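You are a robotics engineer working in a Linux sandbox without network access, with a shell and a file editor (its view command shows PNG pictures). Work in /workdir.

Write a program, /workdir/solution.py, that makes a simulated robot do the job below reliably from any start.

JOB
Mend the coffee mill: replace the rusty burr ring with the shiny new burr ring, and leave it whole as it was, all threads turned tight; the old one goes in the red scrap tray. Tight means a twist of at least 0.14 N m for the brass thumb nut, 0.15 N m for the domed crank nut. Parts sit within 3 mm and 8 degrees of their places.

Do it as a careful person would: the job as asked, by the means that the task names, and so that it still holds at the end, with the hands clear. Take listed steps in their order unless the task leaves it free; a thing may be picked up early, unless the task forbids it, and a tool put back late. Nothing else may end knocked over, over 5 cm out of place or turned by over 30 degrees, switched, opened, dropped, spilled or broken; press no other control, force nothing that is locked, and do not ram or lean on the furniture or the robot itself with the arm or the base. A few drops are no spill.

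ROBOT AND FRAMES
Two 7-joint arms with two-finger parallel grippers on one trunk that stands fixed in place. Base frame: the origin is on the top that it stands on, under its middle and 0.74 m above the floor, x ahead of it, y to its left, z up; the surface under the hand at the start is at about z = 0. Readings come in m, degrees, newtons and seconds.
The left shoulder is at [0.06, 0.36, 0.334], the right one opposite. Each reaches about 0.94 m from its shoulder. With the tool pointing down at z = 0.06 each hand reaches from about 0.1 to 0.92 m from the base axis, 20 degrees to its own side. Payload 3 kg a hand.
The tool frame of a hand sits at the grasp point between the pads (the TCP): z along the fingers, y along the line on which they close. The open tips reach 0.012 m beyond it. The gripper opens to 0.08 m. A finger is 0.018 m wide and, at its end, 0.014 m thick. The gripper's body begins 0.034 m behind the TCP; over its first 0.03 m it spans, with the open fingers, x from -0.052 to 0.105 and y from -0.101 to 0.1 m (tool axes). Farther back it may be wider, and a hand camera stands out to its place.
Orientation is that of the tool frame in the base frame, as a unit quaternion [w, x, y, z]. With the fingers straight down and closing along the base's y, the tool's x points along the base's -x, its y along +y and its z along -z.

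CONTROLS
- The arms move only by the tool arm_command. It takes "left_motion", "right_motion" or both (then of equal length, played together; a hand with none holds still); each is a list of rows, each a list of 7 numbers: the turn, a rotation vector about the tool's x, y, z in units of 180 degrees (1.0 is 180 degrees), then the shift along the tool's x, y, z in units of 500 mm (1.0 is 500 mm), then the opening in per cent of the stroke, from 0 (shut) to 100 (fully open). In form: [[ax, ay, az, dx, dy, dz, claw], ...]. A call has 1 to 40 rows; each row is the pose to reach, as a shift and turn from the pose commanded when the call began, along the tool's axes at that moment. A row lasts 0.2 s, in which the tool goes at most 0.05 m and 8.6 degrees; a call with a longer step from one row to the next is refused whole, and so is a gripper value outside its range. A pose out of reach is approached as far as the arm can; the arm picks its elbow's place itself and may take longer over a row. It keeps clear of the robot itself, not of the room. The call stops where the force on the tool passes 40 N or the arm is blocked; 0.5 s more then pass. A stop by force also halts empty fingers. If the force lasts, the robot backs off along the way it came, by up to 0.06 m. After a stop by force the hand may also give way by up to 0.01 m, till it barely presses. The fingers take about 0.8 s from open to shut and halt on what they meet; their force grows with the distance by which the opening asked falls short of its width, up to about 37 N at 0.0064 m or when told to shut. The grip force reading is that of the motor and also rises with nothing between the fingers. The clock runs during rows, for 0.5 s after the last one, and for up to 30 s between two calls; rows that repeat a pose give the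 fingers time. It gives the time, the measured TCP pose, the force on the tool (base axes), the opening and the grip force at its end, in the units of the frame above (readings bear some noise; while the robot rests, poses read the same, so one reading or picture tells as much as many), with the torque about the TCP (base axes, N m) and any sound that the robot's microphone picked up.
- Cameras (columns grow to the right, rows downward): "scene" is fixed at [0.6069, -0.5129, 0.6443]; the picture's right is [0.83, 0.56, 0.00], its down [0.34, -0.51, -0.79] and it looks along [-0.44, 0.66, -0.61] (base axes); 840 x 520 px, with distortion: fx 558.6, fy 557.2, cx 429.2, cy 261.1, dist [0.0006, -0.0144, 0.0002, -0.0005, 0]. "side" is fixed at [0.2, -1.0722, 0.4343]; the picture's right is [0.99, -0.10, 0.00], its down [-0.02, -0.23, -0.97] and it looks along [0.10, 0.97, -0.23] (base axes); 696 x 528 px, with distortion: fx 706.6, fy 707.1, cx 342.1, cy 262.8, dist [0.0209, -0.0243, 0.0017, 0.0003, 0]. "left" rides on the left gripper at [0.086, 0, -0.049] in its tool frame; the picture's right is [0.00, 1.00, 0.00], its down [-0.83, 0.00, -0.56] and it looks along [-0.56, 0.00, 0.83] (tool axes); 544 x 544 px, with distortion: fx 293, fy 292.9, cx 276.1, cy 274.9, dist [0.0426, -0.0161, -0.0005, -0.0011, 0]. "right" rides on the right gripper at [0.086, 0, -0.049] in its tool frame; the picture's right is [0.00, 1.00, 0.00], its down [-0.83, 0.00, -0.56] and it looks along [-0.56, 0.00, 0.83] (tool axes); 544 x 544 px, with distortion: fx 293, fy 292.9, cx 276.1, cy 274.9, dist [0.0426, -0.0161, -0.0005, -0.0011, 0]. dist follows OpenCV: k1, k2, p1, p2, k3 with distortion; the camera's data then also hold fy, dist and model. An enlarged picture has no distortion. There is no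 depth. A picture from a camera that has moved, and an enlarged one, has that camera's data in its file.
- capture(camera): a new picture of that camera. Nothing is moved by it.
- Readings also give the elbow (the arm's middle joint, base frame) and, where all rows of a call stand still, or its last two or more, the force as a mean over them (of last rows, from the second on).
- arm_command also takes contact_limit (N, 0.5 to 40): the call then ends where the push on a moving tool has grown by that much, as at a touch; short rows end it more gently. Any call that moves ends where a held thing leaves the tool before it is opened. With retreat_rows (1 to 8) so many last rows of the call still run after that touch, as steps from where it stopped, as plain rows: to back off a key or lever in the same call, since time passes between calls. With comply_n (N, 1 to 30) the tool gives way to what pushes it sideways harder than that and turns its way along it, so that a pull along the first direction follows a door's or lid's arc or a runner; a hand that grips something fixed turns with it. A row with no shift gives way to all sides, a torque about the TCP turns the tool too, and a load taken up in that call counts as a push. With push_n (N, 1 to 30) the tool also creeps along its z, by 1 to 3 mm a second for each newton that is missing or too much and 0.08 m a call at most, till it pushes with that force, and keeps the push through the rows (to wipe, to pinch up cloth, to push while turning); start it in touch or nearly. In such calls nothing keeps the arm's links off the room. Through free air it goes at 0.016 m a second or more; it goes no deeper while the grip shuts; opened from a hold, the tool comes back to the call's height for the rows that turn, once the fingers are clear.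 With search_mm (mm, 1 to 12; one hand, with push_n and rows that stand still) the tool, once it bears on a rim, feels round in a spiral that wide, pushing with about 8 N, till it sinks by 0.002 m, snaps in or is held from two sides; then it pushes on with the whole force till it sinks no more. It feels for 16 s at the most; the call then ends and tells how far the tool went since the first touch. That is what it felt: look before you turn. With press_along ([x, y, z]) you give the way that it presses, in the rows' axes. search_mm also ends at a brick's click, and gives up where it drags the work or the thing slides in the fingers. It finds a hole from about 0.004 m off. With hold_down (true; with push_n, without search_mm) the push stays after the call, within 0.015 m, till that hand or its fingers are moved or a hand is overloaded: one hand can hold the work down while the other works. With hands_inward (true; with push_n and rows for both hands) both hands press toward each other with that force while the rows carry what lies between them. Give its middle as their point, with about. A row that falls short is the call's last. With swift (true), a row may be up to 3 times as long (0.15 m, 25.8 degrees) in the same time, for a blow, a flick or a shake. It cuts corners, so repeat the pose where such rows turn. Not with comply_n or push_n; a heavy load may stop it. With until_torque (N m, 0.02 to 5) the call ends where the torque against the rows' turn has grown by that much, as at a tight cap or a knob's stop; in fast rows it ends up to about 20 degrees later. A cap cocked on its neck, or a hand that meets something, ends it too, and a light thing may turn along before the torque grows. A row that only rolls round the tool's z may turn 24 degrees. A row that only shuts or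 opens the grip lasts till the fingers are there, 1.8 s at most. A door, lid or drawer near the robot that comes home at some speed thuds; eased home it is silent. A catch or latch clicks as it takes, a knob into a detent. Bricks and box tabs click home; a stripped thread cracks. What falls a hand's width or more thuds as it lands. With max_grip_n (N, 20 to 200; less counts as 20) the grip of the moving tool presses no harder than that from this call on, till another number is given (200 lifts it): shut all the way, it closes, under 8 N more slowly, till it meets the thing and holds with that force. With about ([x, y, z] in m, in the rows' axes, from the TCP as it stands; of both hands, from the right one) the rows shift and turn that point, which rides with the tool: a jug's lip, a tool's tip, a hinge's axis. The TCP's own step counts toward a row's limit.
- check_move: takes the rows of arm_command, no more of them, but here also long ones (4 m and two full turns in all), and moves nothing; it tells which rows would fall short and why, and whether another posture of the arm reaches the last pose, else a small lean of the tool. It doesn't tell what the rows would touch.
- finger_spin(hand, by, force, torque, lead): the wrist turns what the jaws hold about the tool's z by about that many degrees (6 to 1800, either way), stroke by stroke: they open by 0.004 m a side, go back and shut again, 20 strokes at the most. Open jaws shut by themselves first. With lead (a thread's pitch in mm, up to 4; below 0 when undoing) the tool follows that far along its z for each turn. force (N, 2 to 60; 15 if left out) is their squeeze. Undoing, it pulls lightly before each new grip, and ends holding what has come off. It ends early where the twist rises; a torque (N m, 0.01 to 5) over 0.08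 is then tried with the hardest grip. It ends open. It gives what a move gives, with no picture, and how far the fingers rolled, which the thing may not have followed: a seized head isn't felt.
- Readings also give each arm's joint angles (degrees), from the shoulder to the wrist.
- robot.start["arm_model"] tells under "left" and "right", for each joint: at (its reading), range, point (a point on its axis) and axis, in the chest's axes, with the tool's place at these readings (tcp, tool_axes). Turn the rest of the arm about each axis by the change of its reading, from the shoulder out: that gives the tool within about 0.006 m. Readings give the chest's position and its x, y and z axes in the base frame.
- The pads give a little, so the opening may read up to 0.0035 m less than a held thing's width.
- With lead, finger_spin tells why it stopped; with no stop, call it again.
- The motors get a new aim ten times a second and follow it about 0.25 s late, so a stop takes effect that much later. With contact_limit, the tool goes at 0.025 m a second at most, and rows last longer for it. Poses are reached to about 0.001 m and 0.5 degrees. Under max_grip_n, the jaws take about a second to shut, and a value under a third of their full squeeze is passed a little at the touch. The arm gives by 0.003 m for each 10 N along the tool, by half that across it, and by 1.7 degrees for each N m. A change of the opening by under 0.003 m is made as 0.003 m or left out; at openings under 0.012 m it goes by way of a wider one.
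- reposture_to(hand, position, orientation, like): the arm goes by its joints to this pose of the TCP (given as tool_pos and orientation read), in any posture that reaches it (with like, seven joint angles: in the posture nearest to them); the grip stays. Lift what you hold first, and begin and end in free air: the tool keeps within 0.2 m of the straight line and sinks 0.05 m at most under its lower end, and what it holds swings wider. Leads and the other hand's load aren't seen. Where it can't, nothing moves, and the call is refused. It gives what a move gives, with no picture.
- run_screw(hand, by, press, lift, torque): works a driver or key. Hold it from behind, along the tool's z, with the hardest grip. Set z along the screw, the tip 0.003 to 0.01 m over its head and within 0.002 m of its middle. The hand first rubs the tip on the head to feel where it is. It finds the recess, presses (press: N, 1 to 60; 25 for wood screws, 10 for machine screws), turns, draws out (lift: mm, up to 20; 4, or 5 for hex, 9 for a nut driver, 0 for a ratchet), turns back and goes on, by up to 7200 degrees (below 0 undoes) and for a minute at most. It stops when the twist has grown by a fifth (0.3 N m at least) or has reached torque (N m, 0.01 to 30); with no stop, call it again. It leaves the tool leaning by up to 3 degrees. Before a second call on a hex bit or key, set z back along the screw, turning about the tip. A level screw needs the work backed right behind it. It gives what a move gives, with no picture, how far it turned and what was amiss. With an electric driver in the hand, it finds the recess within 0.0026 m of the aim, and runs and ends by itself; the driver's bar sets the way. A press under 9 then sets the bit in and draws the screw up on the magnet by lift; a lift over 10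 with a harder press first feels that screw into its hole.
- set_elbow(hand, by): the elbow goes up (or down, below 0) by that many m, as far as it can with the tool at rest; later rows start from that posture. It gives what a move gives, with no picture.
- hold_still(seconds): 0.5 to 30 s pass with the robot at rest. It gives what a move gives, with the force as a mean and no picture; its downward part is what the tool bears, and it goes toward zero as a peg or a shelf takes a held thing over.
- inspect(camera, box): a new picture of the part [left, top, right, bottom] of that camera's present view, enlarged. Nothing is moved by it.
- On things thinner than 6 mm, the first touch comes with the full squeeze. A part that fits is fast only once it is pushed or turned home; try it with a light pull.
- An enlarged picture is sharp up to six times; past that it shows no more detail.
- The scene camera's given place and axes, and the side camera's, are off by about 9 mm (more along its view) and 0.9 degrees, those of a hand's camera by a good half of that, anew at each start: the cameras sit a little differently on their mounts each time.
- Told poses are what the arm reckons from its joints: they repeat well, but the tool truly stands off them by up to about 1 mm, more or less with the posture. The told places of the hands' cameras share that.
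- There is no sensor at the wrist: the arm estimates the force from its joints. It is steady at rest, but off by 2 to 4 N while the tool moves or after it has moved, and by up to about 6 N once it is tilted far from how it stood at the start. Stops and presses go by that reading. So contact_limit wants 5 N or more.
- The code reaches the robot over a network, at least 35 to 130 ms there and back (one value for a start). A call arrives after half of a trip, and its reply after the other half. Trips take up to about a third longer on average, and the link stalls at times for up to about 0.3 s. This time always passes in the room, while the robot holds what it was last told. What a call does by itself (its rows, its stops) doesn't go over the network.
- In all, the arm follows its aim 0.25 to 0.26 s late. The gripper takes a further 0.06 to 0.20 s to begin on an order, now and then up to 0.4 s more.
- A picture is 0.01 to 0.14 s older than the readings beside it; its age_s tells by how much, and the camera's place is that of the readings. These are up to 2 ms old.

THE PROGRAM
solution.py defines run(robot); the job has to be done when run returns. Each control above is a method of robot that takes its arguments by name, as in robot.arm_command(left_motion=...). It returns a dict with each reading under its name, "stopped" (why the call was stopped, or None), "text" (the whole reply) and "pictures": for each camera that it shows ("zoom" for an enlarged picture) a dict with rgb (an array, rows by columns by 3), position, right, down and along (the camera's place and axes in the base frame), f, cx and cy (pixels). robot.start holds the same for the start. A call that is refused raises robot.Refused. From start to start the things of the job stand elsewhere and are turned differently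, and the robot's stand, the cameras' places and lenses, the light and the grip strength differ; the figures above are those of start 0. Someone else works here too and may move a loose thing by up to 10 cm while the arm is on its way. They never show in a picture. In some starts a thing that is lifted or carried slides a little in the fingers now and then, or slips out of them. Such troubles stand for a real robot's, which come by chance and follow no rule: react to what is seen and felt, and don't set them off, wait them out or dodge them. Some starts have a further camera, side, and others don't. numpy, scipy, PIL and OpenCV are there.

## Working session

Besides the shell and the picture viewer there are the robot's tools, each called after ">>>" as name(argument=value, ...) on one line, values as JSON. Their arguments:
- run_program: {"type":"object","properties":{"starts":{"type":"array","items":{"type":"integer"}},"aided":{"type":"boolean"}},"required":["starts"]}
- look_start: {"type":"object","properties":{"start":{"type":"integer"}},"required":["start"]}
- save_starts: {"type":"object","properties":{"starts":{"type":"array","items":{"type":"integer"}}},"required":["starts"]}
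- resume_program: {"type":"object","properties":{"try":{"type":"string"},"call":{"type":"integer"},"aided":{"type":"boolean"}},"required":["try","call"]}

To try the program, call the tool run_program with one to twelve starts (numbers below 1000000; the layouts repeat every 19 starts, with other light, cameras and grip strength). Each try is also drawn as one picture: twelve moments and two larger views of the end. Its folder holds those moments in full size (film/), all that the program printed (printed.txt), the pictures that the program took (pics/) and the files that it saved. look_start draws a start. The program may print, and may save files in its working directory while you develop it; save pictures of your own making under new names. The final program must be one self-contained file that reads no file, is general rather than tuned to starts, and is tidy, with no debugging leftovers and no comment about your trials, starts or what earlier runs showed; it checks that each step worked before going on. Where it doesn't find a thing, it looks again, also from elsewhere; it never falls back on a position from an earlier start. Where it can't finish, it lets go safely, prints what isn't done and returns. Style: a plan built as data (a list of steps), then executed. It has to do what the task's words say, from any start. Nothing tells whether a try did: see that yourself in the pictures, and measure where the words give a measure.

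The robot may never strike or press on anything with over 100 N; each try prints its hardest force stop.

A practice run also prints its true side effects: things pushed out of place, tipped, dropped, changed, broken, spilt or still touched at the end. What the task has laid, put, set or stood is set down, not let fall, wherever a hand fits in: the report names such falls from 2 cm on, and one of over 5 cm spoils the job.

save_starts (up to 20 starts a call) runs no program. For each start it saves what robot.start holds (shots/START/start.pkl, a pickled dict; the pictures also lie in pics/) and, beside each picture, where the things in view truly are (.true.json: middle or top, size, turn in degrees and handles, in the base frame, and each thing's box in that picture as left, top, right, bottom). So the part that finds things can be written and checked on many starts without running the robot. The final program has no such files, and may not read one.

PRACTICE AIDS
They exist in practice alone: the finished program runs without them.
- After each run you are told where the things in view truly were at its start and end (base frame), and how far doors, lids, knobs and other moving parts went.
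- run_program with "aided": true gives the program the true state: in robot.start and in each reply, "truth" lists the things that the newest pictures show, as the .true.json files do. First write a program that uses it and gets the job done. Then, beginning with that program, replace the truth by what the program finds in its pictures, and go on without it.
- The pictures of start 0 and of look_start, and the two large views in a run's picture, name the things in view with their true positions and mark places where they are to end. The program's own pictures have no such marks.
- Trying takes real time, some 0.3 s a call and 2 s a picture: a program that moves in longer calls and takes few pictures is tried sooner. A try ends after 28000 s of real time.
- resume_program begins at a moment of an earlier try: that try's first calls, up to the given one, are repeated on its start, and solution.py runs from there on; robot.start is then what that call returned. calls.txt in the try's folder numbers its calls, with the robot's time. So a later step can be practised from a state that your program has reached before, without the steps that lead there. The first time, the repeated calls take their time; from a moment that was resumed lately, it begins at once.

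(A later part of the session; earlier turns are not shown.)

```bash
cd /workdir; wc -l dev/a*.py; cat dev/a1_*.py dev/a2_*.py dev/a3_*.py
```

```text
  107 dev/a1_frames.py
  136 dev/a2_shapes.py
  131 dev/a3_sight.py
   90 dev/a4_search.py
  165 dev/a5_reach.py
  114 dev/a6_arm.py
  106 dev/a7_things.py
  225 dev/a8_worker.py
  499 dev/a9_mender.py
   36 dev/ana.py
 1609 total
"""Mend the coffee mill: strip it, swap the burr ring, build it up again and tighten the nuts."""
from collections import namedtuple
from contextlib import suppress
from functools import cached_property, partial
from itertools import product

import cv2
import numpy as np
from scipy.spatial import ConvexHull
from scipy.spatial.transform import Rotation

# ---------------------------------------------------------------- frames

UP = np.array([0.0, 0.0, 1.0])
FINGERS_DOWN = np.diag([-1.0, 1.0, -1.0])


def vec(x, y, z=0.0):
    return np.array([x, y, z], float)


def turn(axis, degrees):
    return Rotation.from_euler(axis, degrees, degrees=True).as_matrix()


def heading(degrees):
    return vec(np.cos(np.radians(degrees)), np.sin(np.radians(degrees)))


def bearing(v):
    return np.degrees(np.arctan2(v[1], v[0]))


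def wrap(degrees, period=360.0):
    return (degrees + period / 2) % period - period / 2


def unit(v):
    return v / np.maximum(np.linalg.norm(v, axis=-1, keepdims=True), 1e-12)


def level_gap(a, b):
    return float(np.hypot(a[0] - b[0], a[1] - b[1]))


def rotvec(R):
    return Rotation.from_matrix(R).as_rotvec()


class Pose:
    """A rigid frame: origin p and axes R."""

    def __init__(self, p, R=np.eye(3)):
        self.p, self.R = np.array(p, float), np.array(R, float)

    def __matmul__(self, other):
        return Pose(self.p + self.R @ other.p, self.R @ other.R)

    def inv(self):
        return Pose(-self.R.T @ self.p, self.R.T)

    def out(self, points):
        return np.asarray(points, float) @ self.R.T + self.p

    def into(self, points):
        return (np.asarray(points, float) - self.p) @ self.R

    def shifted(self, by):
        return Pose(self.p + by, self.R)

    def raised(self, dz):
        return self.shifted(dz * UP)

    def at_height(self, z):
        return self.raised(z - self.p[2])

    def spun(self, degrees):
        """Turned about the vertical through its own origin."""
        return Pose(self.p, turn('z', degrees) @ self.R)

    def nudged(self, twist):
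        """Shifted and turned (a rotation vector) along its own axes."""
        return self @ Pose(twist[:3], Rotation.from_rotvec(twist[3:]).as_matrix())

    def toward(self, other, share):
        step = Rotation.from_rotvec(share * rotvec(self.R.T @ other.R)).as_matrix()
        return Pose(self.p + share * (other.p - self.p), self.R @ step)

    def angle_to(self, other):
        return float(np.degrees(np.linalg.norm(rotvec(self.R.T @ other.R))))

    @property
    def yaw(self):
        return bearing(self.R[:, 0])

    @property
    def tilt(self):
        return float(np.degrees(np.arccos(np.clip(self.R[2, 2], -1, 1))))


def standing(p, yaw=0.0):
    return Pose(p, turn('z', yaw))


def tool(p, yaw, tilt=0.0):
    """Fingers down, the camera looking toward yaw; a positive tilt swings the camera up over the TCP."""
    return Pose(p, turn('z', yaw) @ FINGERS_DOWN @ turn('y', tilt))


# ---------------------------------------------------------------- shapes of the things

class Shape:
    """Convex pieces (corners, planes) and the edges that a picture can show (two ends, two face normals)."""

    def __init__(self, pieces=(), edges=()):
        self.pieces, self.edges = list(pieces), np.reshape(edges, (-1, 4, 3))

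    def __add__(self, other):
        return Shape(self.pieces + other.pieces, np.concatenate([self.edges, other.edges]))

    def placed(self, pose):
        pieces = []
        for corners, planes in self.pieces:
            normals = planes[:, :3] @ pose.R.T
            pieces.append((pose.out(corners), np.c_[normals, planes[:, 3] - normals @ pose.p]))
        return Shape(pieces, np.concatenate([pose.out(self.edges[:, :2]), self.edges[:, 2:] @ pose.R.T], 1))

    def at(self, x, y, z=0.0):
        return self.placed(Pose((x, y, z)))

    def plain(self):
        """The same bulk, with no edges to match."""
        return Shape(self.pieces)

    @property
    def corners(self):
        return np.concatenate([corners for corners, _ in self.pieces])

    def distance(self, points):
        """A lower bound of the distance from each point."""
        nearest = np.full(points.shape[:-1], np.inf)
        for corners, planes in self.pieces:
            gap = np.linalg.norm(points - np.clip(points, corners.min(0), corners.max(0)), axis=-1)
            near = gap < 0.14
            beyond = (points[near] @ planes[:, :3].T + planes[:, 3]).max(-1)
            gap[near] = np.where(beyond < 0, beyond, np.maximum(beyond, gap[near]))
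            nearest = np.minimum(nearest, gap)
        return nearest

    def hides(self, points, eye):
        hidden = np.zeros(len(points), bool)
        for _, planes in self.pieces:
            near = points @ planes[:, :3].T + planes[:, 3] + 2e-4
            rise = planes[:, :3] @ eye + planes[:, 3] - near
            crossing = -near / np.where(np.abs(rise) < 1e-9, 1e-9, rise)
            enters = np.where(rise < 0, crossing, 0).max(1, initial=0)
            hidden |= enters < np.where(rise >= 0, crossing, 1).min(1, initial=1)
        return hidden


def solid(corners):
    hull = ConvexHull(corners)
    normals = hull.equations[:, :3]
    edges = [[*hull.points[np.delete(hull.simplices[face], k)], normals[face], normals[other]]
             for face in range(len(normals)) for k, other in enumerate(hull.neighbors[face])
             if other > face and normals[face] @ normals[other] < 0.99999]
    return Shape([(hull.points[hull.vertices], np.unique(hull.equations.round(7), axis=0))], edges)


def layer(outline, z):
    return np.c_[outline, np.full(len(outline), z)]


def prism(outline, low, high):
    return solid(np.r_[layer(outline, low), layer(outline, high)])


def disc(radius, sides=32):
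    return np.array([radius * heading(360 * i / sides)[:2] for i in range(sides)])


def oblong(length, width):
    return np.array([(1, 1), (-1, 1), (-1, -1), (1, -1)]) * [length / 2, width / 2]


def lathe(*profile, sides=32):
    """A convex body of revolution from (radius, height) pairs."""
    return solid(np.concatenate([layer(disc(radius, sides), z) for radius, z in profile]))


def rod(a, b, radius):
    ends = Rotation.align_vectors([b - a], [UP])[0].apply(layer(disc(radius, 10), 0))
    return solid(np.r_[a + ends, b + ends])


def mark(outline, z):
    """The rim of a hole or hollow in a level face."""
    points = layer(outline, z)
    return Shape(edges=[[a, b, UP, -UP] for a, b in zip(points, np.roll(points, -1, 0))])


def mirrored(quarter):
    quarter = np.array(quarter)
    half = np.r_[quarter, quarter[::-1] * [-1, 1]]
    return np.r_[half, -half]


STUD_REACH, STUD_BEARING, PLATE_TOP = 0.068, 45.0, 0.090
STUDS = [STUD_REACH * heading(STUD_BEARING + half_turn) for half_turn in (0, 180)]
KNOB_REACH, PITCH, THREAD_LENGTH = 0.079, 0.001, 0.006

RING_OUTLINE = mirrored([(0.0228, 0.0), (0.0197, 0.0114), (0.0131, 0.018)])
RING = prism(RING_OUTLINE, 0, 0.022) + mark(disc(0.0138), 0.022)
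THUMB_NUT = lathe((0.007, 0), (0.007, 0.005)) + lathe((0.0108, 0.004), (0.0108, 0.016)) + mark(disc(0.0033, 16), 0.016)
DOME_NUT = (lathe((0.0073, 0), (0.0073, 0.006)) + lathe((0.012, 0.0052), (0.012, 0.0139)) +
            lathe((0.011, 0.013), (0.011, 0.017), (0.004, 0.019)) + mark(disc(0.011), 0.017))
KNOB = (lathe((0.0058, 0.005), (0.0058, 0.014), sides=16) + mark(disc(0.008), 0.038) +
        lathe((0.0058, 0.0127), (0.012, 0.019), (0.012, 0.0318), (0.008, 0.038)))
CRANK = (lathe((0.01, 0), (0.01, 0.014)) + mark(oblong(0.008, 0.008), 0.014) +
         prism(oblong(0.084, 0.0112), 0, 0.0053).at(0.042, 0) + KNOB.at(KNOB_REACH, 0))
CUP = lathe((0.028, 0.022), (0.031, 0.04), (0.0317, 0.056), sides=48)
HOPPER = (prism(mirrored([(0.0788, 0.0088), (0.0768, 0.0108)]), 0, 0.005) + lathe((0.0294, 0.004), (0.0294, 0.016)) +
          lathe((0.028, 0.016), (0.028, 0.022)).plain() + CUP +
          mark(disc(0.0289, 48), 0.056) + mark(disc(0.01), 0.0567) +
          mark(disc(0.0036, 16), 0.005).at(STUD_REACH, 0) + mark(disc(0.0036, 16), 0.005).at(-STUD_REACH, 0))
BOX = (prism(oblong(0.136, 0.136), 0, 0.008) + prism(oblong(0.116, 0.116), 0, 0.086) +
       prism(oblong(0.128, 0.128), 0.082, PLATE_TOP) + prism(oblong(0.016, 0.02), 0.023, 0.04).at(0, -0.066).plain() +
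       lathe((0.005, 0.1), (0.005, 0.147), sides=16) + prism(oblong(0.007, 0.007), 0.146, 0.161) +
       lathe((0.003, 0.16), (0.003, 0.174), sides=16) +
       sum((lathe((0.003, 0.089), (0.003, 0.108), sides=16).at(*stud) for stud in STUDS), Shape()))
TRAY_FLOOR = 0.004
TRAY = (Shape(edges=prism(mirrored([(0.065, 0.042), (0.0627, 0.0477), (0.057, 0.05)]), 0, 0.022).edges) +
        sum((prism(oblong(0.116, 0.003), 0, 0.022).at(0, side * 0.048) + prism(oblong(0.003, 0.086), 0, 0.022).at(side * 0.063, 0)
             for side in (-1, 1)), Shape()).plain())
LEAFLET = solid([(x, y, z) for x in (-0.21, 0.21) for y, z in ((0, 0), (0.139, 0.265), (0.193, 0))])


def finger_shape(width):
    """Both fingers in the tool frame."""
    pad = prism(oblong(0.018, 0.014), -0.0063, 0.009).at(0, 0.007)
    stem = solid(np.r_[layer(oblong(0.018, 0.012) + [0, 0.01], -0.006), layer(oblong(0.024, 0.024) + [0, 0.032], -0.04)])
    finger = (pad + stem).plain().at(0, width / 2)
    return finger + finger.placed(standing(np.zeros(3), 180))


# ---------------------------------------------------------------- matching shapes to pictures

LENS_DIP = 34.23
NOMINAL_MOUNT = Pose((0.0861, 0, -0.0497), turn('y', -LENS_DIP) @ turn('z', 90))
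MOUNT_PLAY = np.array([0.004, 0.004, 0.007, 0.01, 0.01, 0.01])
ON_TABLE = np.array([0.02, 0.02, 0, 0, 0, 0.3])
ADRIFT = np.array([0.01, 0.01, 0.003, 0.12, 0.12, 0.3])
SCAN_STEP, SCAN_DIRECTIONS = 0.002, 12


class View:
    """An undistorted picture of the hand camera, with the tool pose, the fingers and their load at that moment."""

    def __init__(self, picture, hand, mount):
        self.image = picture['rgb'].astype(np.float32)
        self.f, self.centre = picture['f'], np.array([picture['cx'], picture['cy']])
        axes = Rotation.from_matrix(np.array([picture['right'], picture['down'], picture['along']]).T).as_matrix()
        self.tool = Pose(picture['position'], axes) @ NOMINAL_MOUNT.inv()
        self.hand, self.mount = hand.placed(self.tool), mount
        self.soft = cv2.GaussianBlur(16 * np.sqrt(self.image + 6), (0, 0), 1.0)

    @property
    def camera(self):
        return self.tool @ self.mount

    def pixels(self, points, camera=None):
        local = (camera or self.camera).into(points)
        return self.centre + self.f * local[..., :2] / np.maximum(local[..., 2:], 1e-3)

    def holds(self, pixels, border=3):
        return ((pixels > border) & (pixels < np.array(self.image.shape[1::-1]) - 1 - border)).all(-1)

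    def outline(self, shape, others=Shape(), spacing=6.0):
        """Points along the edges of a placed shape that show here, and the directions across them in the picture."""
        eye = self.camera.p
        a, b, first, second = shape.edges.transpose(1, 0, 2)
        front = [((eye - a) * normal).sum(1) > 0 for normal in (first, second)]
        shown = (front[0] != front[1]) | (front[0] & ((first * second).sum(1) < 0.5))
        a, b = a[shown], b[shown]
        span = self.pixels(b) - self.pixels(a)
        ends = np.cumsum(np.minimum(np.linalg.norm(span, axis=1), 2000) + 1e-9)
        along = np.arange(spacing / 2, ends[-1] if len(ends) else 0, spacing)
        edge = np.searchsorted(ends, along)
        share = (ends[edge] - along) / np.diff(ends, prepend=0)[edge]
        points, across = a[edge] + share[:, None] * (b - a)[edge], unit(span[edge, ::-1] * [1, -1])
        inside = self.holds(self.pixels(points))
        points, across = points[inside], across[inside]
        seen = ~(shape + others + self.hand).hides(points, eye)
        return points[seen], across[seen]

    @cached_property
    def edge_maps(self):
        """For each direction across an edge: how clearly (0 to 1) each pixel lies on such an edge."""
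        down, right = np.gradient(self.soft, axis=(0, 1))
        squares = np.array([((x * right + y * down) ** 2).sum(2) for x, y in disc(1, 2 * SCAN_DIRECTIONS)[:SCAN_DIRECTIONS]], np.float32)
        along = np.roll(squares, SCAN_DIRECTIONS // 2, 0)
        return np.maximum(squares - 3 * along, 0) / (squares + along + 25)

    def edge_offsets(self, pixels, across, reach):
        """For each pixel: how far across the likeliest edge lies, and how sure (0 to 1) that edge is."""
        steps = np.arange(-np.ceil(reach) - 2, np.ceil(reach) + 3)
        line = pixels[:, None] + steps[:, None] * across[:, None]
        profile = 0
        for side in (-2, 0, 2):
            at = (line + side * (across[:, ::-1] * [1, -1])[:, None]).astype(np.float32)
            profile = profile + cv2.remap(self.soft, at, None, cv2.INTER_LINEAR, borderMode=cv2.BORDER_REPLICATE) / 3
        slope = np.linalg.norm(profile[:, 2:] - profile[:, :-2], axis=2) / 2
        before, here, after = slope[:, :-2], slope[:, 1:-1], slope[:, 2:]
        sure = np.where((here >= before) & (here > after), here ** 2 / (here ** 2 + 36), 0)
        rows = np.arange(len(pixels))
        best = (sure * here ** 0.3 * np.exp(-0.5 * (steps[2:-2] / (0.7 * reach)) ** 2)).argmax(1)
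        before, here, after = before[rows, best], here[rows, best], after[rows, best]
        return steps[2:-2][best] + 0.5 * (after - before) / np.maximum(2 * here - before - after, 1e-6), sure[rows, best]


def match(views, shape, pose, freedom, reach, others=Shape(), mount_play=np.zeros(6)):
    """Moves a shape (and, given mount_play, the camera on the hand) till its edges lie on those of the pictures.

    freedom is the expected error of the pose along and about its own axes, reach how far off (m) an edge may be at
    first. Gives the pose and the share of the shape's edges that the pictures bear out.
    """
    spread, mount = np.r_[freedom, mount_play], views[0].mount
    free, state, support = np.flatnonzero(spread), np.zeros(12), 0.0
    for gap in np.r_[np.geomspace(reach, 0.0006, 7), 0.0005, 0.0005]:
        now = pose.nudged(state[:6])
        slopes, misses, weights, borne = [], [], [], []
        for view in views:
            view.mount = mount.nudged(state[6:])
            points, across = view.outline(shape.placed(now), others)
            if not len(points):
                continue
            pixels = view.pixels(points)
            span = max(2.5, gap * view.f / np.median(np.linalg.norm(points - view.camera.p, axis=1)))
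            offset, sure = view.edge_offsets(pixels, across, span)
            moved = [view.pixels(pose.nudged(trial[:6]).out(now.into(points)), view.tool @ mount.nudged(trial[6:]))
                     for trial in state + 1e-5 * np.eye(12)[free]]
            slopes.append(((moved - pixels) * across).sum(2).T / 1e-5 / span)
            misses.append(offset / span)
            weights.append(sure)
            borne.extend(sure * (np.abs(offset) < 0.6 * span))
        if len(borne) < 12:
            return now, 0.0
        slopes, misses, weights, step = np.concatenate(slopes), np.concatenate(misses), np.concatenate(weights), np.zeros(len(free))
        for _ in range(4):
            weighted = slopes.T * weights / (1 + ((misses - slopes @ step) / 0.35) ** 2)
            step = np.linalg.solve(weighted @ slopes + np.diag(spread[free] ** -2.0),
                                   weighted @ misses - state[free] / spread[free] ** 2)
        state[free] += step
        support = float(np.mean(borne))
    for view in views:
        view.mount = mount.nudged(state[6:])
    return pose.nudged(state[:6]), support


def edge_scan(views, shape, places, yaws):
    """How well (0 to 1) a shape fits the edges of the pictures, for each yaw and each of some places near each other."""
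    centre, scores, counts = places.mean(0), np.zeros((len(yaws), len(places))), np.zeros((len(yaws), 1))
    for view in views:
        scale = view.f / np.linalg.norm(centre - view.camera.p)
        blot = 2 * int(0.6 * SCAN_STEP * scale) + 1
        maps = np.pad([cv2.blur(cv2.dilate(edges, np.ones((blot, blot))), (blot, blot)) for edges in view.edge_maps], [[0], [1], [1]])
        shifts = np.rint(view.pixels(places) - view.pixels(centre)).astype(int)
        for i, yaw in enumerate(yaws):
            points, across = view.outline(shape.placed(standing(centre, yaw)), spacing=0.003 * scale)
            directions = np.rint(np.arctan2(across[:, 1], across[:, 0]) / np.pi * SCAN_DIRECTIONS).astype(int) % SCAN_DIRECTIONS
            at = np.clip(np.rint(view.pixels(points)).astype(int)[:, None] + shifts + 1, 0, np.array(maps.shape[:0:-1]) - 1)
            scores[i] += maps[directions[:, None], at[..., 1], at[..., 0]].sum(0)
            counts[i] += len(points)
    return scores / (counts + 5)
```

```bash
cd /workdir; cat dev/a4_*.py dev/a5_*.py
```

```text
# ---------------------------------------------------------------- finding things by their colours

CELL = 0.004
PLAN_X, PLAN_Y = np.arange(-0.14, 0.8, CELL), np.arange(-0.62, 0.62, CELL)
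PLAN_GRID = np.stack(np.meshgrid(PLAN_X, PLAN_Y, indexing='ij'), -1)


def ramp(values, low, high):
    return np.clip((values - low) / (high - low), 0, 1)


def colour_maps(view):
    """How much (0 to 1) each pixel of a wide view has each colour, judged against the table top."""
    rgb = cv2.GaussianBlur(view.image, (0, 0), 1.0) + 4
    rgb /= np.median(rgb[60:330, 100:444].reshape(-1, 3), axis=0)
    value, spread = rgb.max(2), np.ptp(rgb, axis=2) + 1e-6
    hue = (rgb[..., 1] - rgb[..., 2]) / spread + 2 * (rgb[..., 0] < 0.9 * value)
    vivid = ramp(spread / value, 0.18, 0.33)
    bare = (1 - vivid) * ramp(value, 0.35, 0.55)
    red, brass = vivid * ramp(hue, 0.25, 0.15), vivid * ramp(hue, 0.5, 0.6) * ramp(hue, 1.2, 1.0)
    return {'bare': bare, 'filled': 1 - bare, 'dark': ramp(value, 0.8, 0.4), 'red': red, 'brass': brass,
            'brown': vivid * ramp(hue, 0.15, 0.25) * ramp(hue, 0.65, 0.55)}


def covered(view, shape, margin=3):
    """The pixels that a placed shape takes up."""
    mask = np.zeros(view.image.shape[:2], np.uint8)
    for corners, _ in shape.pieces:
        ahead = corners[view.camera.into(corners)[:, 2] > 0.01]
        if len(ahead) > 2:
            cv2.fillConvexPoly(mask, cv2.convexHull(view.pixels(ahead).astype(np.int32)), 1)
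    return cv2.dilate(mask, np.ones((2 * margin + 1,) * 2, np.uint8)) > 0


def colour_search(views, probes, period, others=Shape(), count=3):
    """The likeliest places (score up to 1, pose) of a thing, given as (colour, weight, height, outline points) probes."""
    yaws = np.arange(0, period, 3.0) if period else [0.0]
    sights = [(view, colour_maps(view), ~covered(view, others + view.hand)) for view in views]
    scores = np.ones((len(yaws), len(PLAN_X), len(PLAN_Y)), np.float32)
    for colour, weight, z, points in probes:
        level, votes = np.dstack([PLAN_GRID, np.full(PLAN_GRID.shape[:2], z)]), 0
        for view, colours, seen in sights:
            votes = votes + cv2.remap(np.dstack([colours[colour] * seen, seen]).astype(np.float32),
                                      view.pixels(level).astype(np.float32), None, cv2.INTER_LINEAR)
        border = int(np.linalg.norm(points, axis=1).max() / CELL) + 2
        agreement = np.pad((votes[..., 0] + 0.02) / (votes[..., 1] + 0.05), border)
        for score, yaw in zip(scores, yaws):
            cells = border + np.rint(points @ turn('z', yaw)[:2, :2].T / CELL).astype(int)
            mean = sum(agreement[i:i + len(PLAN_X), j:j + len(PLAN_Y)] for i, j in cells) / len(cells)
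            score *= mean ** (weight / sum(probe[1] for probe in probes))
    found, best = [], cv2.GaussianBlur(scores.max(0), (0, 0), 0.7)
    for _ in range(count):
        i, j = np.unravel_index(best.argmax(), best.shape)
        found.append((float(best[i, j]), standing(vec(*PLAN_GRID[i, j]), yaws[scores[:, i, j].argmax()])))
        best[np.linalg.norm(PLAN_GRID - PLAN_GRID[i, j], axis=2) < 0.035] = 0
    return found


def rim(length, width, step=0.015):
    """Points along the sides of an oblong."""
    corners = oblong(length, width)
    return np.concatenate([np.linspace(a, b, int(np.linalg.norm(b - a) / step) + 1, endpoint=False)
                           for a, b in zip(corners, np.roll(corners, -1, 0))])


def on_page(colour, weight, up, across):
    """A probe on the leaning page of the leaflet, `up` from its lower edge."""
    return colour, weight, 0.883 * up, np.array([(x, 0.469 * up) for x in across])


BOX_COLOURS = [('filled', 2, PLATE_TOP, rim(0.116, 0.116)), ('filled', 2, 0.008, rim(0.124, 0.124)),
               ('brown', 1, PLATE_TOP, rim(0.1, 0.1)), ('bare', 1, PLATE_TOP, rim(0.144, 0.144))]
TRAY_COLOURS = [('red', 1, 0.022, rim(0.118, 0.088)), ('red', 1, 0.004, rim(0.06, 0.04)), ('bare', 1, 0.022, rim(0.146, 0.116))]
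RING_COLOURS = [('dark', 2, 0.018, disc(0.005, 6)), ('bare', 1, 0.022, disc(0.018, 12)), ('bare', 1, 0, disc(0.042, 16))]
RUSTY_RING_COLOURS = [('filled', 1, 0.022, disc(0.018, 12)), ('brown', 1, 0.022, disc(0.018, 12)), ('bare', 1, 0, disc(0.042, 16))]
THUMB_NUT_COLOURS = [('brass', 2, 0.012, disc(0.006, 6)), ('bare', 1, 0, disc(0.028, 12))]
DOME_NUT_COLOURS = [('dark', 2, 0.008, disc(0.01, 8)), ('bare', 1, 0, disc(0.028, 12))]
CRANK_COLOURS = [('dark', 1, 0.004, np.linspace((0, 0), (0.06, 0), 8)), ('brown', 1, 0.03, disc(0.005, 4) + [KNOB_REACH, 0]),
                 ('bare', 1, 0, rim(0.14, 0.056) + [0.04, 0])]
HOPPER_COLOURS = [('dark', 1, 0.005, np.array([(x, 0) for x in (-0.075, -0.06, -0.045, 0.045, 0.06, 0.075)])),
                  ('filled', 1, 0.04, disc(0.022, 8)), ('bare', 1, 0, rim(0.19, 0.11))]
LEAFLET_COLOURS = [on_page('brown', 2, 0.034, (-0.12, -0.102, -0.084, 0.072, 0.095, 0.118)),
                   on_page('brown', 2, 0.06, (-0.12, -0.102, -0.084, 0.072, 0.095, 0.112)),
                   on_page('bare', 2, 0.04, (-0.19, -0.15, -0.055, 0, 0.048, 0.145, 0.19)),
                   on_page('brown', 1, 0.124, (-0.165, -0.14, -0.064, -0.04)),
                   on_page('bare', 1, 0.124, (-0.195, -0.102, 0, 0.115, 0.155)),
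                   on_page('brown', 1, 0.208, (-0.165, -0.14, -0.06, -0.04, 0.02, 0.08, 0.14, 0.165)),
                   on_page('bare', 1, 0.235, (-0.19, -0.102, -0.008, 0.112, 0.195))]


# ---------------------------------------------------------------- reach and clearance

class Chain:
    """Forward and inverse kinematics of one arm, for many postures at once."""

    def __init__(self, start, side):
        model = start['arm_model'][side]
        chest = Pose(start['chest position'], np.array(start['chest axes']).T)
        self.at, self.limits = np.radians(model['at']), np.radians(model['range'])
        self.points, self.axes = chest.out(model['point']), unit(np.array(model['axis']) @ chest.R.T)
        self.tcp = chest @ Pose(model['tcp'], Rotation.from_matrix(np.array(model['tool_axes']).T).as_matrix())
        self.shoulder = self.points[0]

    def forward(self, Q):
        R, t = np.tile(np.eye(3), (len(Q), 1, 1)), np.zeros((len(Q), 3))
        points, axes = [], []
        for i, (point, axis) in enumerate(zip(self.points, self.axes)):
            points.append(R @ point + t)
            axes.append(R @ axis)
            K, a = np.cross(np.eye(3), axis), (Q[:, i] - self.at[i])[:, None, None]
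            R = R @ (np.eye(3) + np.sin(a) * K + (1 - np.cos(a)) * (K @ K))
            t = points[-1] - R @ point
        return R @ self.tcp.p + t, R @ self.tcp.R, np.stack(points, 1), np.stack(axes, 1)

    def solve(self, goal, Q, rounds=25):
        """Postures near Q that reach the goal, and which of them do."""
        for _ in range(rounds):
            p, R, points, axes = self.forward(Q)
            error = np.c_[goal.p - p, 0.3 * rotvec(goal.R @ R.transpose(0, 2, 1))]
            reached = np.linalg.norm(error, axis=1) < 5e-4
            if reached.all():
                break
            J = np.concatenate([np.cross(axes, p[:, None] - points), 0.3 * axes], 2)
            step = (J @ np.linalg.solve(J.transpose(0, 2, 1) @ J + 1e-4 * np.eye(6), error[..., None]))[..., 0]
            step *= np.minimum(1, 0.5 / (np.abs(step).max(1, keepdims=True) + 1e-9))
            Q = np.clip(Q + step, self.limits[:, 0], self.limits[:, 1])
        return Q, reached

    def seeds(self, goal):
        """Elbow-up postures with several swivels, wrist bends and rolls, as starts for solve."""
        facing = np.radians(bearing(goal.p - self.shoulder)) * np.sign(self.axes[0][2])
        return np.array([[facing - s, 0.3, s, 2.1, w, 0.7, r] for s in (-0.7, 0.0, 0.5, 1.0)
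                         for w in (-1.6, 0.0, 1.6) for r in (-2.9, -0.8, 1.3)])

    def slack(self, Q):
        """Degrees left to the nearest joint limit, or to the stretched elbow."""
        left = np.degrees(np.minimum(Q - self.limits[:, 0], self.limits[:, 1] - Q).min(1))
        return np.minimum(left, np.degrees(Q[:, 3]) - STRETCHED)

    def balls(self, Q):
        """Centres of the balls (radii LINK_RADII) that stand for the links from the upper arm to the wrist."""
        p, R, points, axes = self.forward(Q)
        shoulder, upper, elbow, wrist = points[:, 0], points[:, 2], points[:, 3], points[:, 4]
        back = -R[:, :, 2]
        bend = elbow + unit(np.cross(axes[:, 3], axes[:, 4])) * 0.0825
        bend = wrist + axes[:, 4] * ((bend - wrist) * axes[:, 4]).sum(1, keepdims=True)
        return np.stack([0.5 * (shoulder + upper), upper, elbow, bend, 0.67 * bend + 0.33 * wrist,
                         0.33 * bend + 0.67 * wrist, wrist, p + 0.24 * back, p + 0.19 * back, p + 0.14 * back], 1)


STRETCHED, PEDESTAL_MARGIN = 33, 0.022
LINK_RADII = np.array([0.07, 0.08, 0.1, 0.075, 0.065, 0.075, 0.085, 0.055, 0.055, 0.048])
MAST = (lathe((0.047, 0), (0.047, 0.1), sides=12) + prism(oblong(0.162, 0.05), 0.085, 0.118).at(-0.009, 0) +
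        rod(vec(0, 0, 0.1), vec(-0.16, 0, 1.0), 0.022))
PEDESTAL = (prism(oblong(0.16, 0.19), 0, 0.08).at(-0.08, 0) + lathe((0.095, 0), (0.09, 0.06), (0.07, 0.15), sides=12) +
            lathe((0.07, 0.15), (0.07, 0.4), sides=12))
BACK_WALL = prism(oblong(0.4, 2.0), 0, 1.2).at(0.89, 0)


def hand_balls(width, load=Shape()):
    """The gripper, its camera and what it holds, as balls (x, y, z, radius) in the tool frame."""
    balls = [(0, y, z, 0.023) for y in np.linspace(-0.08, 0.08, 9) for z in (-0.055, -0.085)]
    balls += [(0.091, 0, -0.064, 0.021), (0.096, 0, -0.045, 0.01), (0.06, 0, -0.085, 0.01), (-0.04, 0, -0.058, 0.018), (-0.04, 0, -0.074, 0.018)]
    balls += [(0, -0.065, -0.127, 0.03), (0, 0.07, -0.118, 0.02)]
    for side in (-1, 1):
        balls += [(0, side * (width / 2 + 0.007), 0.002, 0.01), (0, side * (width / 2 + 0.016), -0.022, 0.012)]
    for corners, _ in load.pieces:
        balls += [(*corner, 0.002) for corner in corners[::1 + len(corners) // 12]]
    return np.array(balls)


def clears_ground(pose, ground=0.0):
    """Whether the finger tips, the camera and the back of a leaning hand stay off a level surface."""
    corners = [(0.009, 0, 0.012), (-0.009, 0, 0.012), (0.105, 0, -0.036), (-0.052, 0, -0.034)]
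    return (pose.out(corners)[:, 2] - ground > [0.0005, 0.0005, 0.004, 0.004]).all()


def between(start, goal, shift, angle):
    """Poses along the straight way from start to goal, in steps of at most shift and angle."""
    count = int(max(1, np.ceil(np.linalg.norm(goal.p - start.p) / shift), np.ceil(start.angle_to(goal) / angle - 1e-6)))
    return [start.toward(goal, (i + 1) / count) for i in range(count)]


Route = namedtuple('Route', 'merit path posture choice')
COMFORTABLE = 1.87


class Planner:
    """Finds postures in which the working arm follows a path, clear of the robot itself and of the things."""

    def __init__(self, chain):
        self.chain, self.body = chain, MAST
        self.own_pedestal = PEDESTAL.at(*chain.shoulder[:2])
        self.pedestals = self.own_pedestal + PEDESTAL.at(*chain.shoulder[:2] * [1, -1])

    def mind(self, idle_chain, joints):
        """Takes in how the other arm stands."""
        _, _, points, axes = idle_chain.forward(joints[None])
        shoulder, across = idle_chain.shoulder, 0.11 * axes[0, 1]
        self.body = (MAST + PEDESTAL.at(*shoulder[:2]) + rod(shoulder - across, shoulder + across, 0.07) +
                     rod(shoulder, points[0, 3], 0.07))

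    def link_room(self, Q, things):
        balls = self.chain.balls(Q)
        room = np.minimum((self.body + BACK_WALL + things).distance(balls), balls[..., 2])
        room[:, 5:] = np.minimum(room[:, 5:], self.own_pedestal.distance(balls[:, 5:]))
        return (room - LINK_RADII).min(1)

    def hand_room(self, poses, balls, things):
        centres = np.array([pose.out(balls[:, :3]) for pose in poses])
        kept_off = (self.pedestals.distance(centres) - balls[:, 3]).min() - PEDESTAL_MARGIN
        return kept_off if kept_off < 0 else ((self.body + BACK_WALL + things).distance(centres) - balls[:, 3]).min()

    def swing_room(self, start, goal, balls, things):
        """The least clearance on the way by the joints from one posture to another."""
        Q = np.linspace(start, goal, 24)
        p, R, _, _ = self.chain.forward(Q)
        return min(self.link_room(Q, things).min(), self.hand_room(map(Pose, p, R), balls, things), p[:, 2].min() - 0.1)

    def follow(self, path, balls, things, hand_things):
        """The merit (up to 2) of a path and the best posture to begin it in, or None."""
        poses = path[:1] + [pose for a, b in zip(path, path[1:]) for pose in between(a, b, 0.05, 24)]
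        room = self.hand_room(poses, balls, hand_things)
        if room < 0.002:
            return None
        first, reached = self.chain.solve(path[0], self.chain.seeds(path[0]), 30)
        first = first[reached]
        Q, trail = first, []
        for pose in poses:
            if not len(Q):
                return None
            Q, reached = self.chain.solve(pose, Q, 8)
            kept = reached & (self.chain.slack(Q) > 2)
            first, Q, trail = first[kept], Q[kept], [step[kept] for step in trail + [Q]]
        if not len(Q):
            return None
        flat = np.concatenate(trail)
        slack = self.chain.slack(flat).reshape(len(trail), -1).min(0)
        room = np.minimum(room, self.link_room(flat, things).reshape(len(trail), -1).min(0))
        merit = np.minimum(slack / 15, 1) + np.minimum(room / 0.025, 1) - np.abs(first[:, [2, 4]]) @ [0.35, 0.1]
        best = np.where(room > 0, merit, -9).argmax()
        return (merit[best], first[best]) if room[best] > 0 else None

    def routes(self, options, balls, things, hand_things):
        """The usable ones of some (drawback, path, choice) options, best first; the search ends at a comfortable one."""
        routes = []
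        for drawback, path, choice in sorted(options, key=lambda option: option[0]):
            if routes and routes[0].merit > COMFORTABLE - drawback:
                break
            followed = self.follow(path, balls, things, hand_things)
            if followed:
                routes = sorted(routes + [Route(followed[0] - drawback, path, followed[1], choice)], key=lambda route: -route.merit)
        return routes
```

```bash
cd /workdir; cat dev/a6_*.py dev/a7_*.py
```

```text
# ---------------------------------------------------------------- driving an arm

ROW_SHIFT, ROW_TURN, ROW_ROLL, MAX_ROWS, FULL_OPENING = 0.04, 8.0, 23.9, 40, 0.08


class Trouble(Exception):
    """A step did not go as planned."""


class NoWay(Trouble):
    """The arm can't get where it should."""


class Arm:
    """One arm: its last readings, the pose it was last told (aim), its moves and its camera."""

    def __init__(self, robot, side):
        self.robot, self.side, self.chain = robot, side, Chain(robot.start, side)
        self.note(robot.start)
        self.aim, self.opening, self.mount = self.pose, min(self.width, FULL_OPENING), NOMINAL_MOUNT
        self.lens = robot.start['pictures'][side]

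    def note(self, reply):
        w, x, y, z = reply[self.side + '_orientation']
        self.pose = Pose(reply[self.side + '_tool_pos'], Rotation.from_quat([x, y, z, w]).as_matrix())
        self.joints = np.radians(reply[self.side + '_joint angles'])
        self.width = reply[self.side + '_gripper_width']
        self.force = np.array(reply[self.side + '_ft_force'])
        self.torque = np.array(reply[self.side + '_wrist_torque'])
        self.stopped = reply.get('stopped') or ('out of reach' if 'out of reach' in reply.get('text', '') else None)

    @property
    def sag(self):
        """How far the tool stands above (or below) its aim."""
        return self.pose.p[2] - self.aim.p[2]

    def rows(self, path):
        rows, turned = [], np.zeros(3)
        for pose, opening in path:
            local = self.aim.inv() @ pose
            shortest = rotvec(local.R) / np.pi
            turned = min(shortest, shortest - 2 * unit(shortest), key=lambda way, last=turned: np.linalg.norm(way - last))
            rows.append([*turned.tolist(), *(local.p / 0.5).tolist(), float(100 * min(opening / FULL_OPENING, 1))])
        return {self.side + '_motion': rows}

    def reaches(self, poses):
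        """Whether the robot says that it can pass through these poses from where it stands."""
        return 'fall short' not in self.robot.check_move(**self.rows([(pose, self.opening) for pose in poses]))['text']

    def play(self, path, **limits):
        """Runs a list of (pose, opening) and tells whether it ran to its end."""
        for first in range(0, len(path), MAX_ROWS):
            part = path[first:first + MAX_ROWS]
            self.note(self.robot.arm_command(**self.rows(part), **limits))
            self.aim, self.opening = part[-1]
            if self.stopped:
                self.aim = self.pose
                return False
        return True

    def go(self, goal, opening=None, shift=ROW_SHIFT, rest=0, **limits):
        local = self.aim.inv() @ goal
        rolls_only = np.abs(np.r_[local.p[:2], local.R[:2, 2]]).max() < 1e-7
        poses = between(self.aim, goal, shift, ROW_ROLL if rolls_only else ROW_TURN) + [goal] * rest
        return self.play([(pose, self.opening if opening is None else opening) for pose in poses], **limits)

    def grip(self, opening):
        return self.play([(self.aim, opening)])

    def feel_in(self):
        """Presses the held thing down and feels round in a spiral till it sinks."""
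        self.play([(self.aim, 0)] * 3, push_n=8, search_mm=3, press_along=(-self.aim.R[2]).tolist())
        self.aim = self.pose

    def resists(self, twist):
        """Whether the nut between the fingers withstands this twist (N m) in the way that tightens it."""
        self.note(self.robot.finger_spin(hand=self.side, by=12, force=60, torque=twist, lead=1000 * PITCH))
        self.aim = self.pose
        return 'torque asked' in (self.stopped or '')

    def swing(self, goal, joints):
        """Goes by the joints to a pose in free air; tells whether the robot agreed to."""
        x, y, z, w = Rotation.from_matrix(goal.R).as_quat().tolist()
        try:
            self.note(self.robot.reposture_to(hand=self.side, position=goal.p.tolist(), orientation=[w, x, y, z],
                                              like=np.degrees(joints).tolist()))
        except self.robot.Refused:
            return False
        self.aim = self.pose if self.stopped else goal
        return True

    def fold(self, degrees):
        """Goes to these joint angles; tells whether the robot agreed to."""
        p, R, _, _ = self.chain.forward(np.radians([degrees]))
        return self.swing(Pose(p[0], R[0]), np.radians(degrees))

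    def insist(self, done):
        if not done:
            raise Trouble(f'the {self.side} arm was stopped: {self.stopped}')

    def look(self, point=None, size=0.0, load=Shape()):
        """A picture of `size` m round a point, or of all that the camera sees; the load may hide some of it."""
        side = len(self.lens['rgb'])
        middle, half = np.full(2, side / 2), side / 2
        if point is not None:
            x, y, depth = (self.pose @ self.mount).into(point)
            half = np.clip(self.lens['f'] * size / 2 / max(depth, 0.02), side / 12, half)
            middle = [self.lens['cx'], self.lens['cy']] + self.lens['f'] * np.array([x, y]) / max(depth, 0.02)
        left, top = np.clip(middle - half, 0, side - 2 * half).astype(int).tolist()
        box = [left, top, left + int(2 * half), top + int(2 * half)]
        picture = self.robot.inspect(camera=self.side, box=box)['pictures']['zoom']
        return View(picture, finger_shape(self.width) + load, self.mount)


# ---------------------------------------------------------------- the things of the job

# hold: the tool in the part's frame; fits: whether the part can go into the mill in this grip
Grip = namedtuple('Grip', 'hold width drawback fits', defaults=[0.0, True])
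# twist: what counts as tight (N m); floor: the rise under which the hand does not follow the nut down;
# sectors: (lowest, highest) tool yaws in the mill's frame that leave room for strokes
Thread = namedtuple('Thread', 'twist floor sectors')
# How a fallen part is met. rests: the (tip, roll) in which it may lie, besides upright;
# handle: the piece by which it is taken then; point: where on that piece
Fallen = namedtuple('Fallen', 'rests handle point')
# period: the turn after which it looks the same (0: round); spins: the turns that leave it as good as it was;
# entry: how far over its seat it is clear of the spindle or stud; play: how far over it it may be let go
Kind = namedtuple('Kind', 'shape colours period spins grips entry play fallen thread', defaults=[(0,), (), 0.0, 0.0, None, None])

ANY_SPIN = range(0, 360, 15)
RING_KIND = Kind(
    RING, RING_COLOURS, 180, (0, 180),
    [Grip(tool(0.024 * UP + 0.006 * heading(yaw), yaw, 45), 0.044 if yaw else 0.036, 0.45 * bool(yaw)) for yaw in (0, 105, 135)],
    0.096, 0.004, Fallen([(90, roll) for roll in (15, 45, 90, 135, 165)], RING, 0.013 * UP))
HOPPER_KIND = Kind(
    HOPPER, HOPPER_COLOURS, 180, (0,), [Grip(tool(0.055 * UP, yaw), 0.0638) for yaw in ANY_SPIN],
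    0.089, 0.0035, Fallen([(87, 76), (87, 90), (87, 104), (180, 0)], CUP, 0.047 * UP))
CRANK_KIND = Kind(
    CRANK, CRANK_COLOURS, 360, (0,), [Grip(tool(0.014 * UP, yaw), 0.0193, 0.001 * abs(yaw)) for yaw in (0, 15, -15, 180, 165, -165)],
    0.032, 0.005, Fallen([(90, 90), (90, -90)], KNOB.at(KNOB_REACH, 0), vec(KNOB_REACH, 0, 0.026)))
KNOB_GRIPS = [Grip(tool(vec(KNOB_REACH, 0, 0.029), yaw), 0.023, 0.002 * abs(wrap(yaw, 180))) for yaw in (0, 30, -30, 150, 180, 210)]
THUMB_NUT_KIND = Kind(
    THUMB_NUT, THUMB_NUT_COLOURS, 0, ANY_SPIN, [Grip(tool(0.0135 * UP, 0), 0.0209)],
    0.018, 0.002, Fallen([(90, 0), (180, 0)], THUMB_NUT, 0.012 * UP),
    Thread(0.14, 0.0055, [(middle + low, middle + high) for middle in (STUD_BEARING, STUD_BEARING + 180)
                          for low, high in product(np.linspace(-47.5, 47.5, 5), repeat=2) if low < high]))
DOME_NUT_KIND = Kind(
    DOME_NUT, DOME_NUT_COLOURS, 0, ANY_SPIN, [Grip(tool(0.0133 * UP, 0), 0.023)],
    0.018, 0.002, Fallen([(90, 0), (180, 0)], DOME_NUT, 0.012 * UP),
    Thread(0.15, 0.0, [(low, low + span) for span in (167, 119, 71, 47) for low in range(0, 360, 20)]))


def settled(pose):
    """Whether a thing with this pose stands upright on the table or in the tray."""
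    return pose.tilt < 0.1 and pose.p[2] < TRAY_FLOOR + 1e-4


class Thing:
    """A thing on the table, or a part with its seat in the mill's frame."""

    def __init__(self, name, kind, seat=None, fitted=False):
        self.name, self.kind, self.seat, self.fitted = name, kind, seat, fitted
        self.pose, self.met, self.known, self.astray = None, False, False, False
        self.rise, self.spin, self.fetches, self.spurned = 0.0, 0.0, 0, []
        corners = kind.shape.corners
        self.middle = (corners.min(0) + corners.max(0)) / 2
        self.radius = np.linalg.norm(corners - self.middle, axis=1).max()

    @property
    def perch(self):
        """Its pose in the mill's frame while it is on its spindle or stud."""
        return self.seat.spun(self.spin).raised(self.rise)

    @property
    def lift(self):
        """How far over its seated place the fingers take it on the mill."""
        return max(self.rise, self.kind.thread.floor) if self.kind.thread else self.rise

    def laid(self, R):
        """The pose in which it touches the ground with these axes, its middle over the origin."""
        return Pose(-R @ self.middle * [1, 1, 0] - (self.kind.shape.corners @ R[2]).min() * UP, R)


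class Scene:
    """Where the things are believed to be."""

    def __init__(self):
        self.mill = Thing('coffee mill', Kind(BOX, BOX_COLOURS, 90))
        self.tray = Thing('scrap tray', Kind(TRAY, TRAY_COLOURS, 180))
        self.leaflet = Thing('leaflet', Kind(LEAFLET, LEAFLET_COLOURS, 360))
        self.parts = [Thing('domed nut', DOME_NUT_KIND, standing(0.161 * UP), True),
                      Thing('crank', CRANK_KIND, standing(0.147 * UP), True),
                      Thing('first thumb nut', THUMB_NUT_KIND, standing(STUDS[0] + 0.095 * UP), True),
                      Thing('second thumb nut', THUMB_NUT_KIND, standing(STUDS[1] + 0.095 * UP), True),
                      Thing('hopper', HOPPER_KIND, standing(PLATE_TOP * UP, STUD_BEARING), True),
                      Thing('rusty burr ring', RING_KIND._replace(colours=RUSTY_RING_COLOURS), standing(0.082 * UP), True),
                      Thing('new burr ring', RING_KIND, standing(0.082 * UP))]
        self.things = {thing.name: thing for thing in [self.mill, self.tray, self.leaflet] + self.parts}

    def pose(self, thing):
        return self.mill.pose @ thing.perch if thing.fitted else thing.pose

    def shape(self, thing, without=()):
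        """A thing's shape in its own frame; the mill's takes in the parts that are on it."""
        parts = [part for part in self.parts if part.fitted and thing is self.mill and part not in without]
        return sum((part.kind.shape.placed(part.perch) for part in parts), thing.kind.shape)

    @property
    def loose(self):
        """The things that are not on their seats, nor in the hand, nor lost."""
        return [thing for thing in self.things.values() if thing.pose and not thing.fitted and (thing.known or not thing.astray)]

    def bulk(self, *without):
        """The shape of all that stands on the table but for some things."""
        return sum((self.shape(thing, without).placed(thing.pose) for thing in self.loose if thing not in without), Shape())

    def ground(self, point):
        """The height of what lies under a point: the table or the tray's floor."""
        return TRAY_FLOOR * bool(self.tray.pose and (np.abs(self.tray.pose.into(point)[:2]) < [0.058, 0.043]).all())
```

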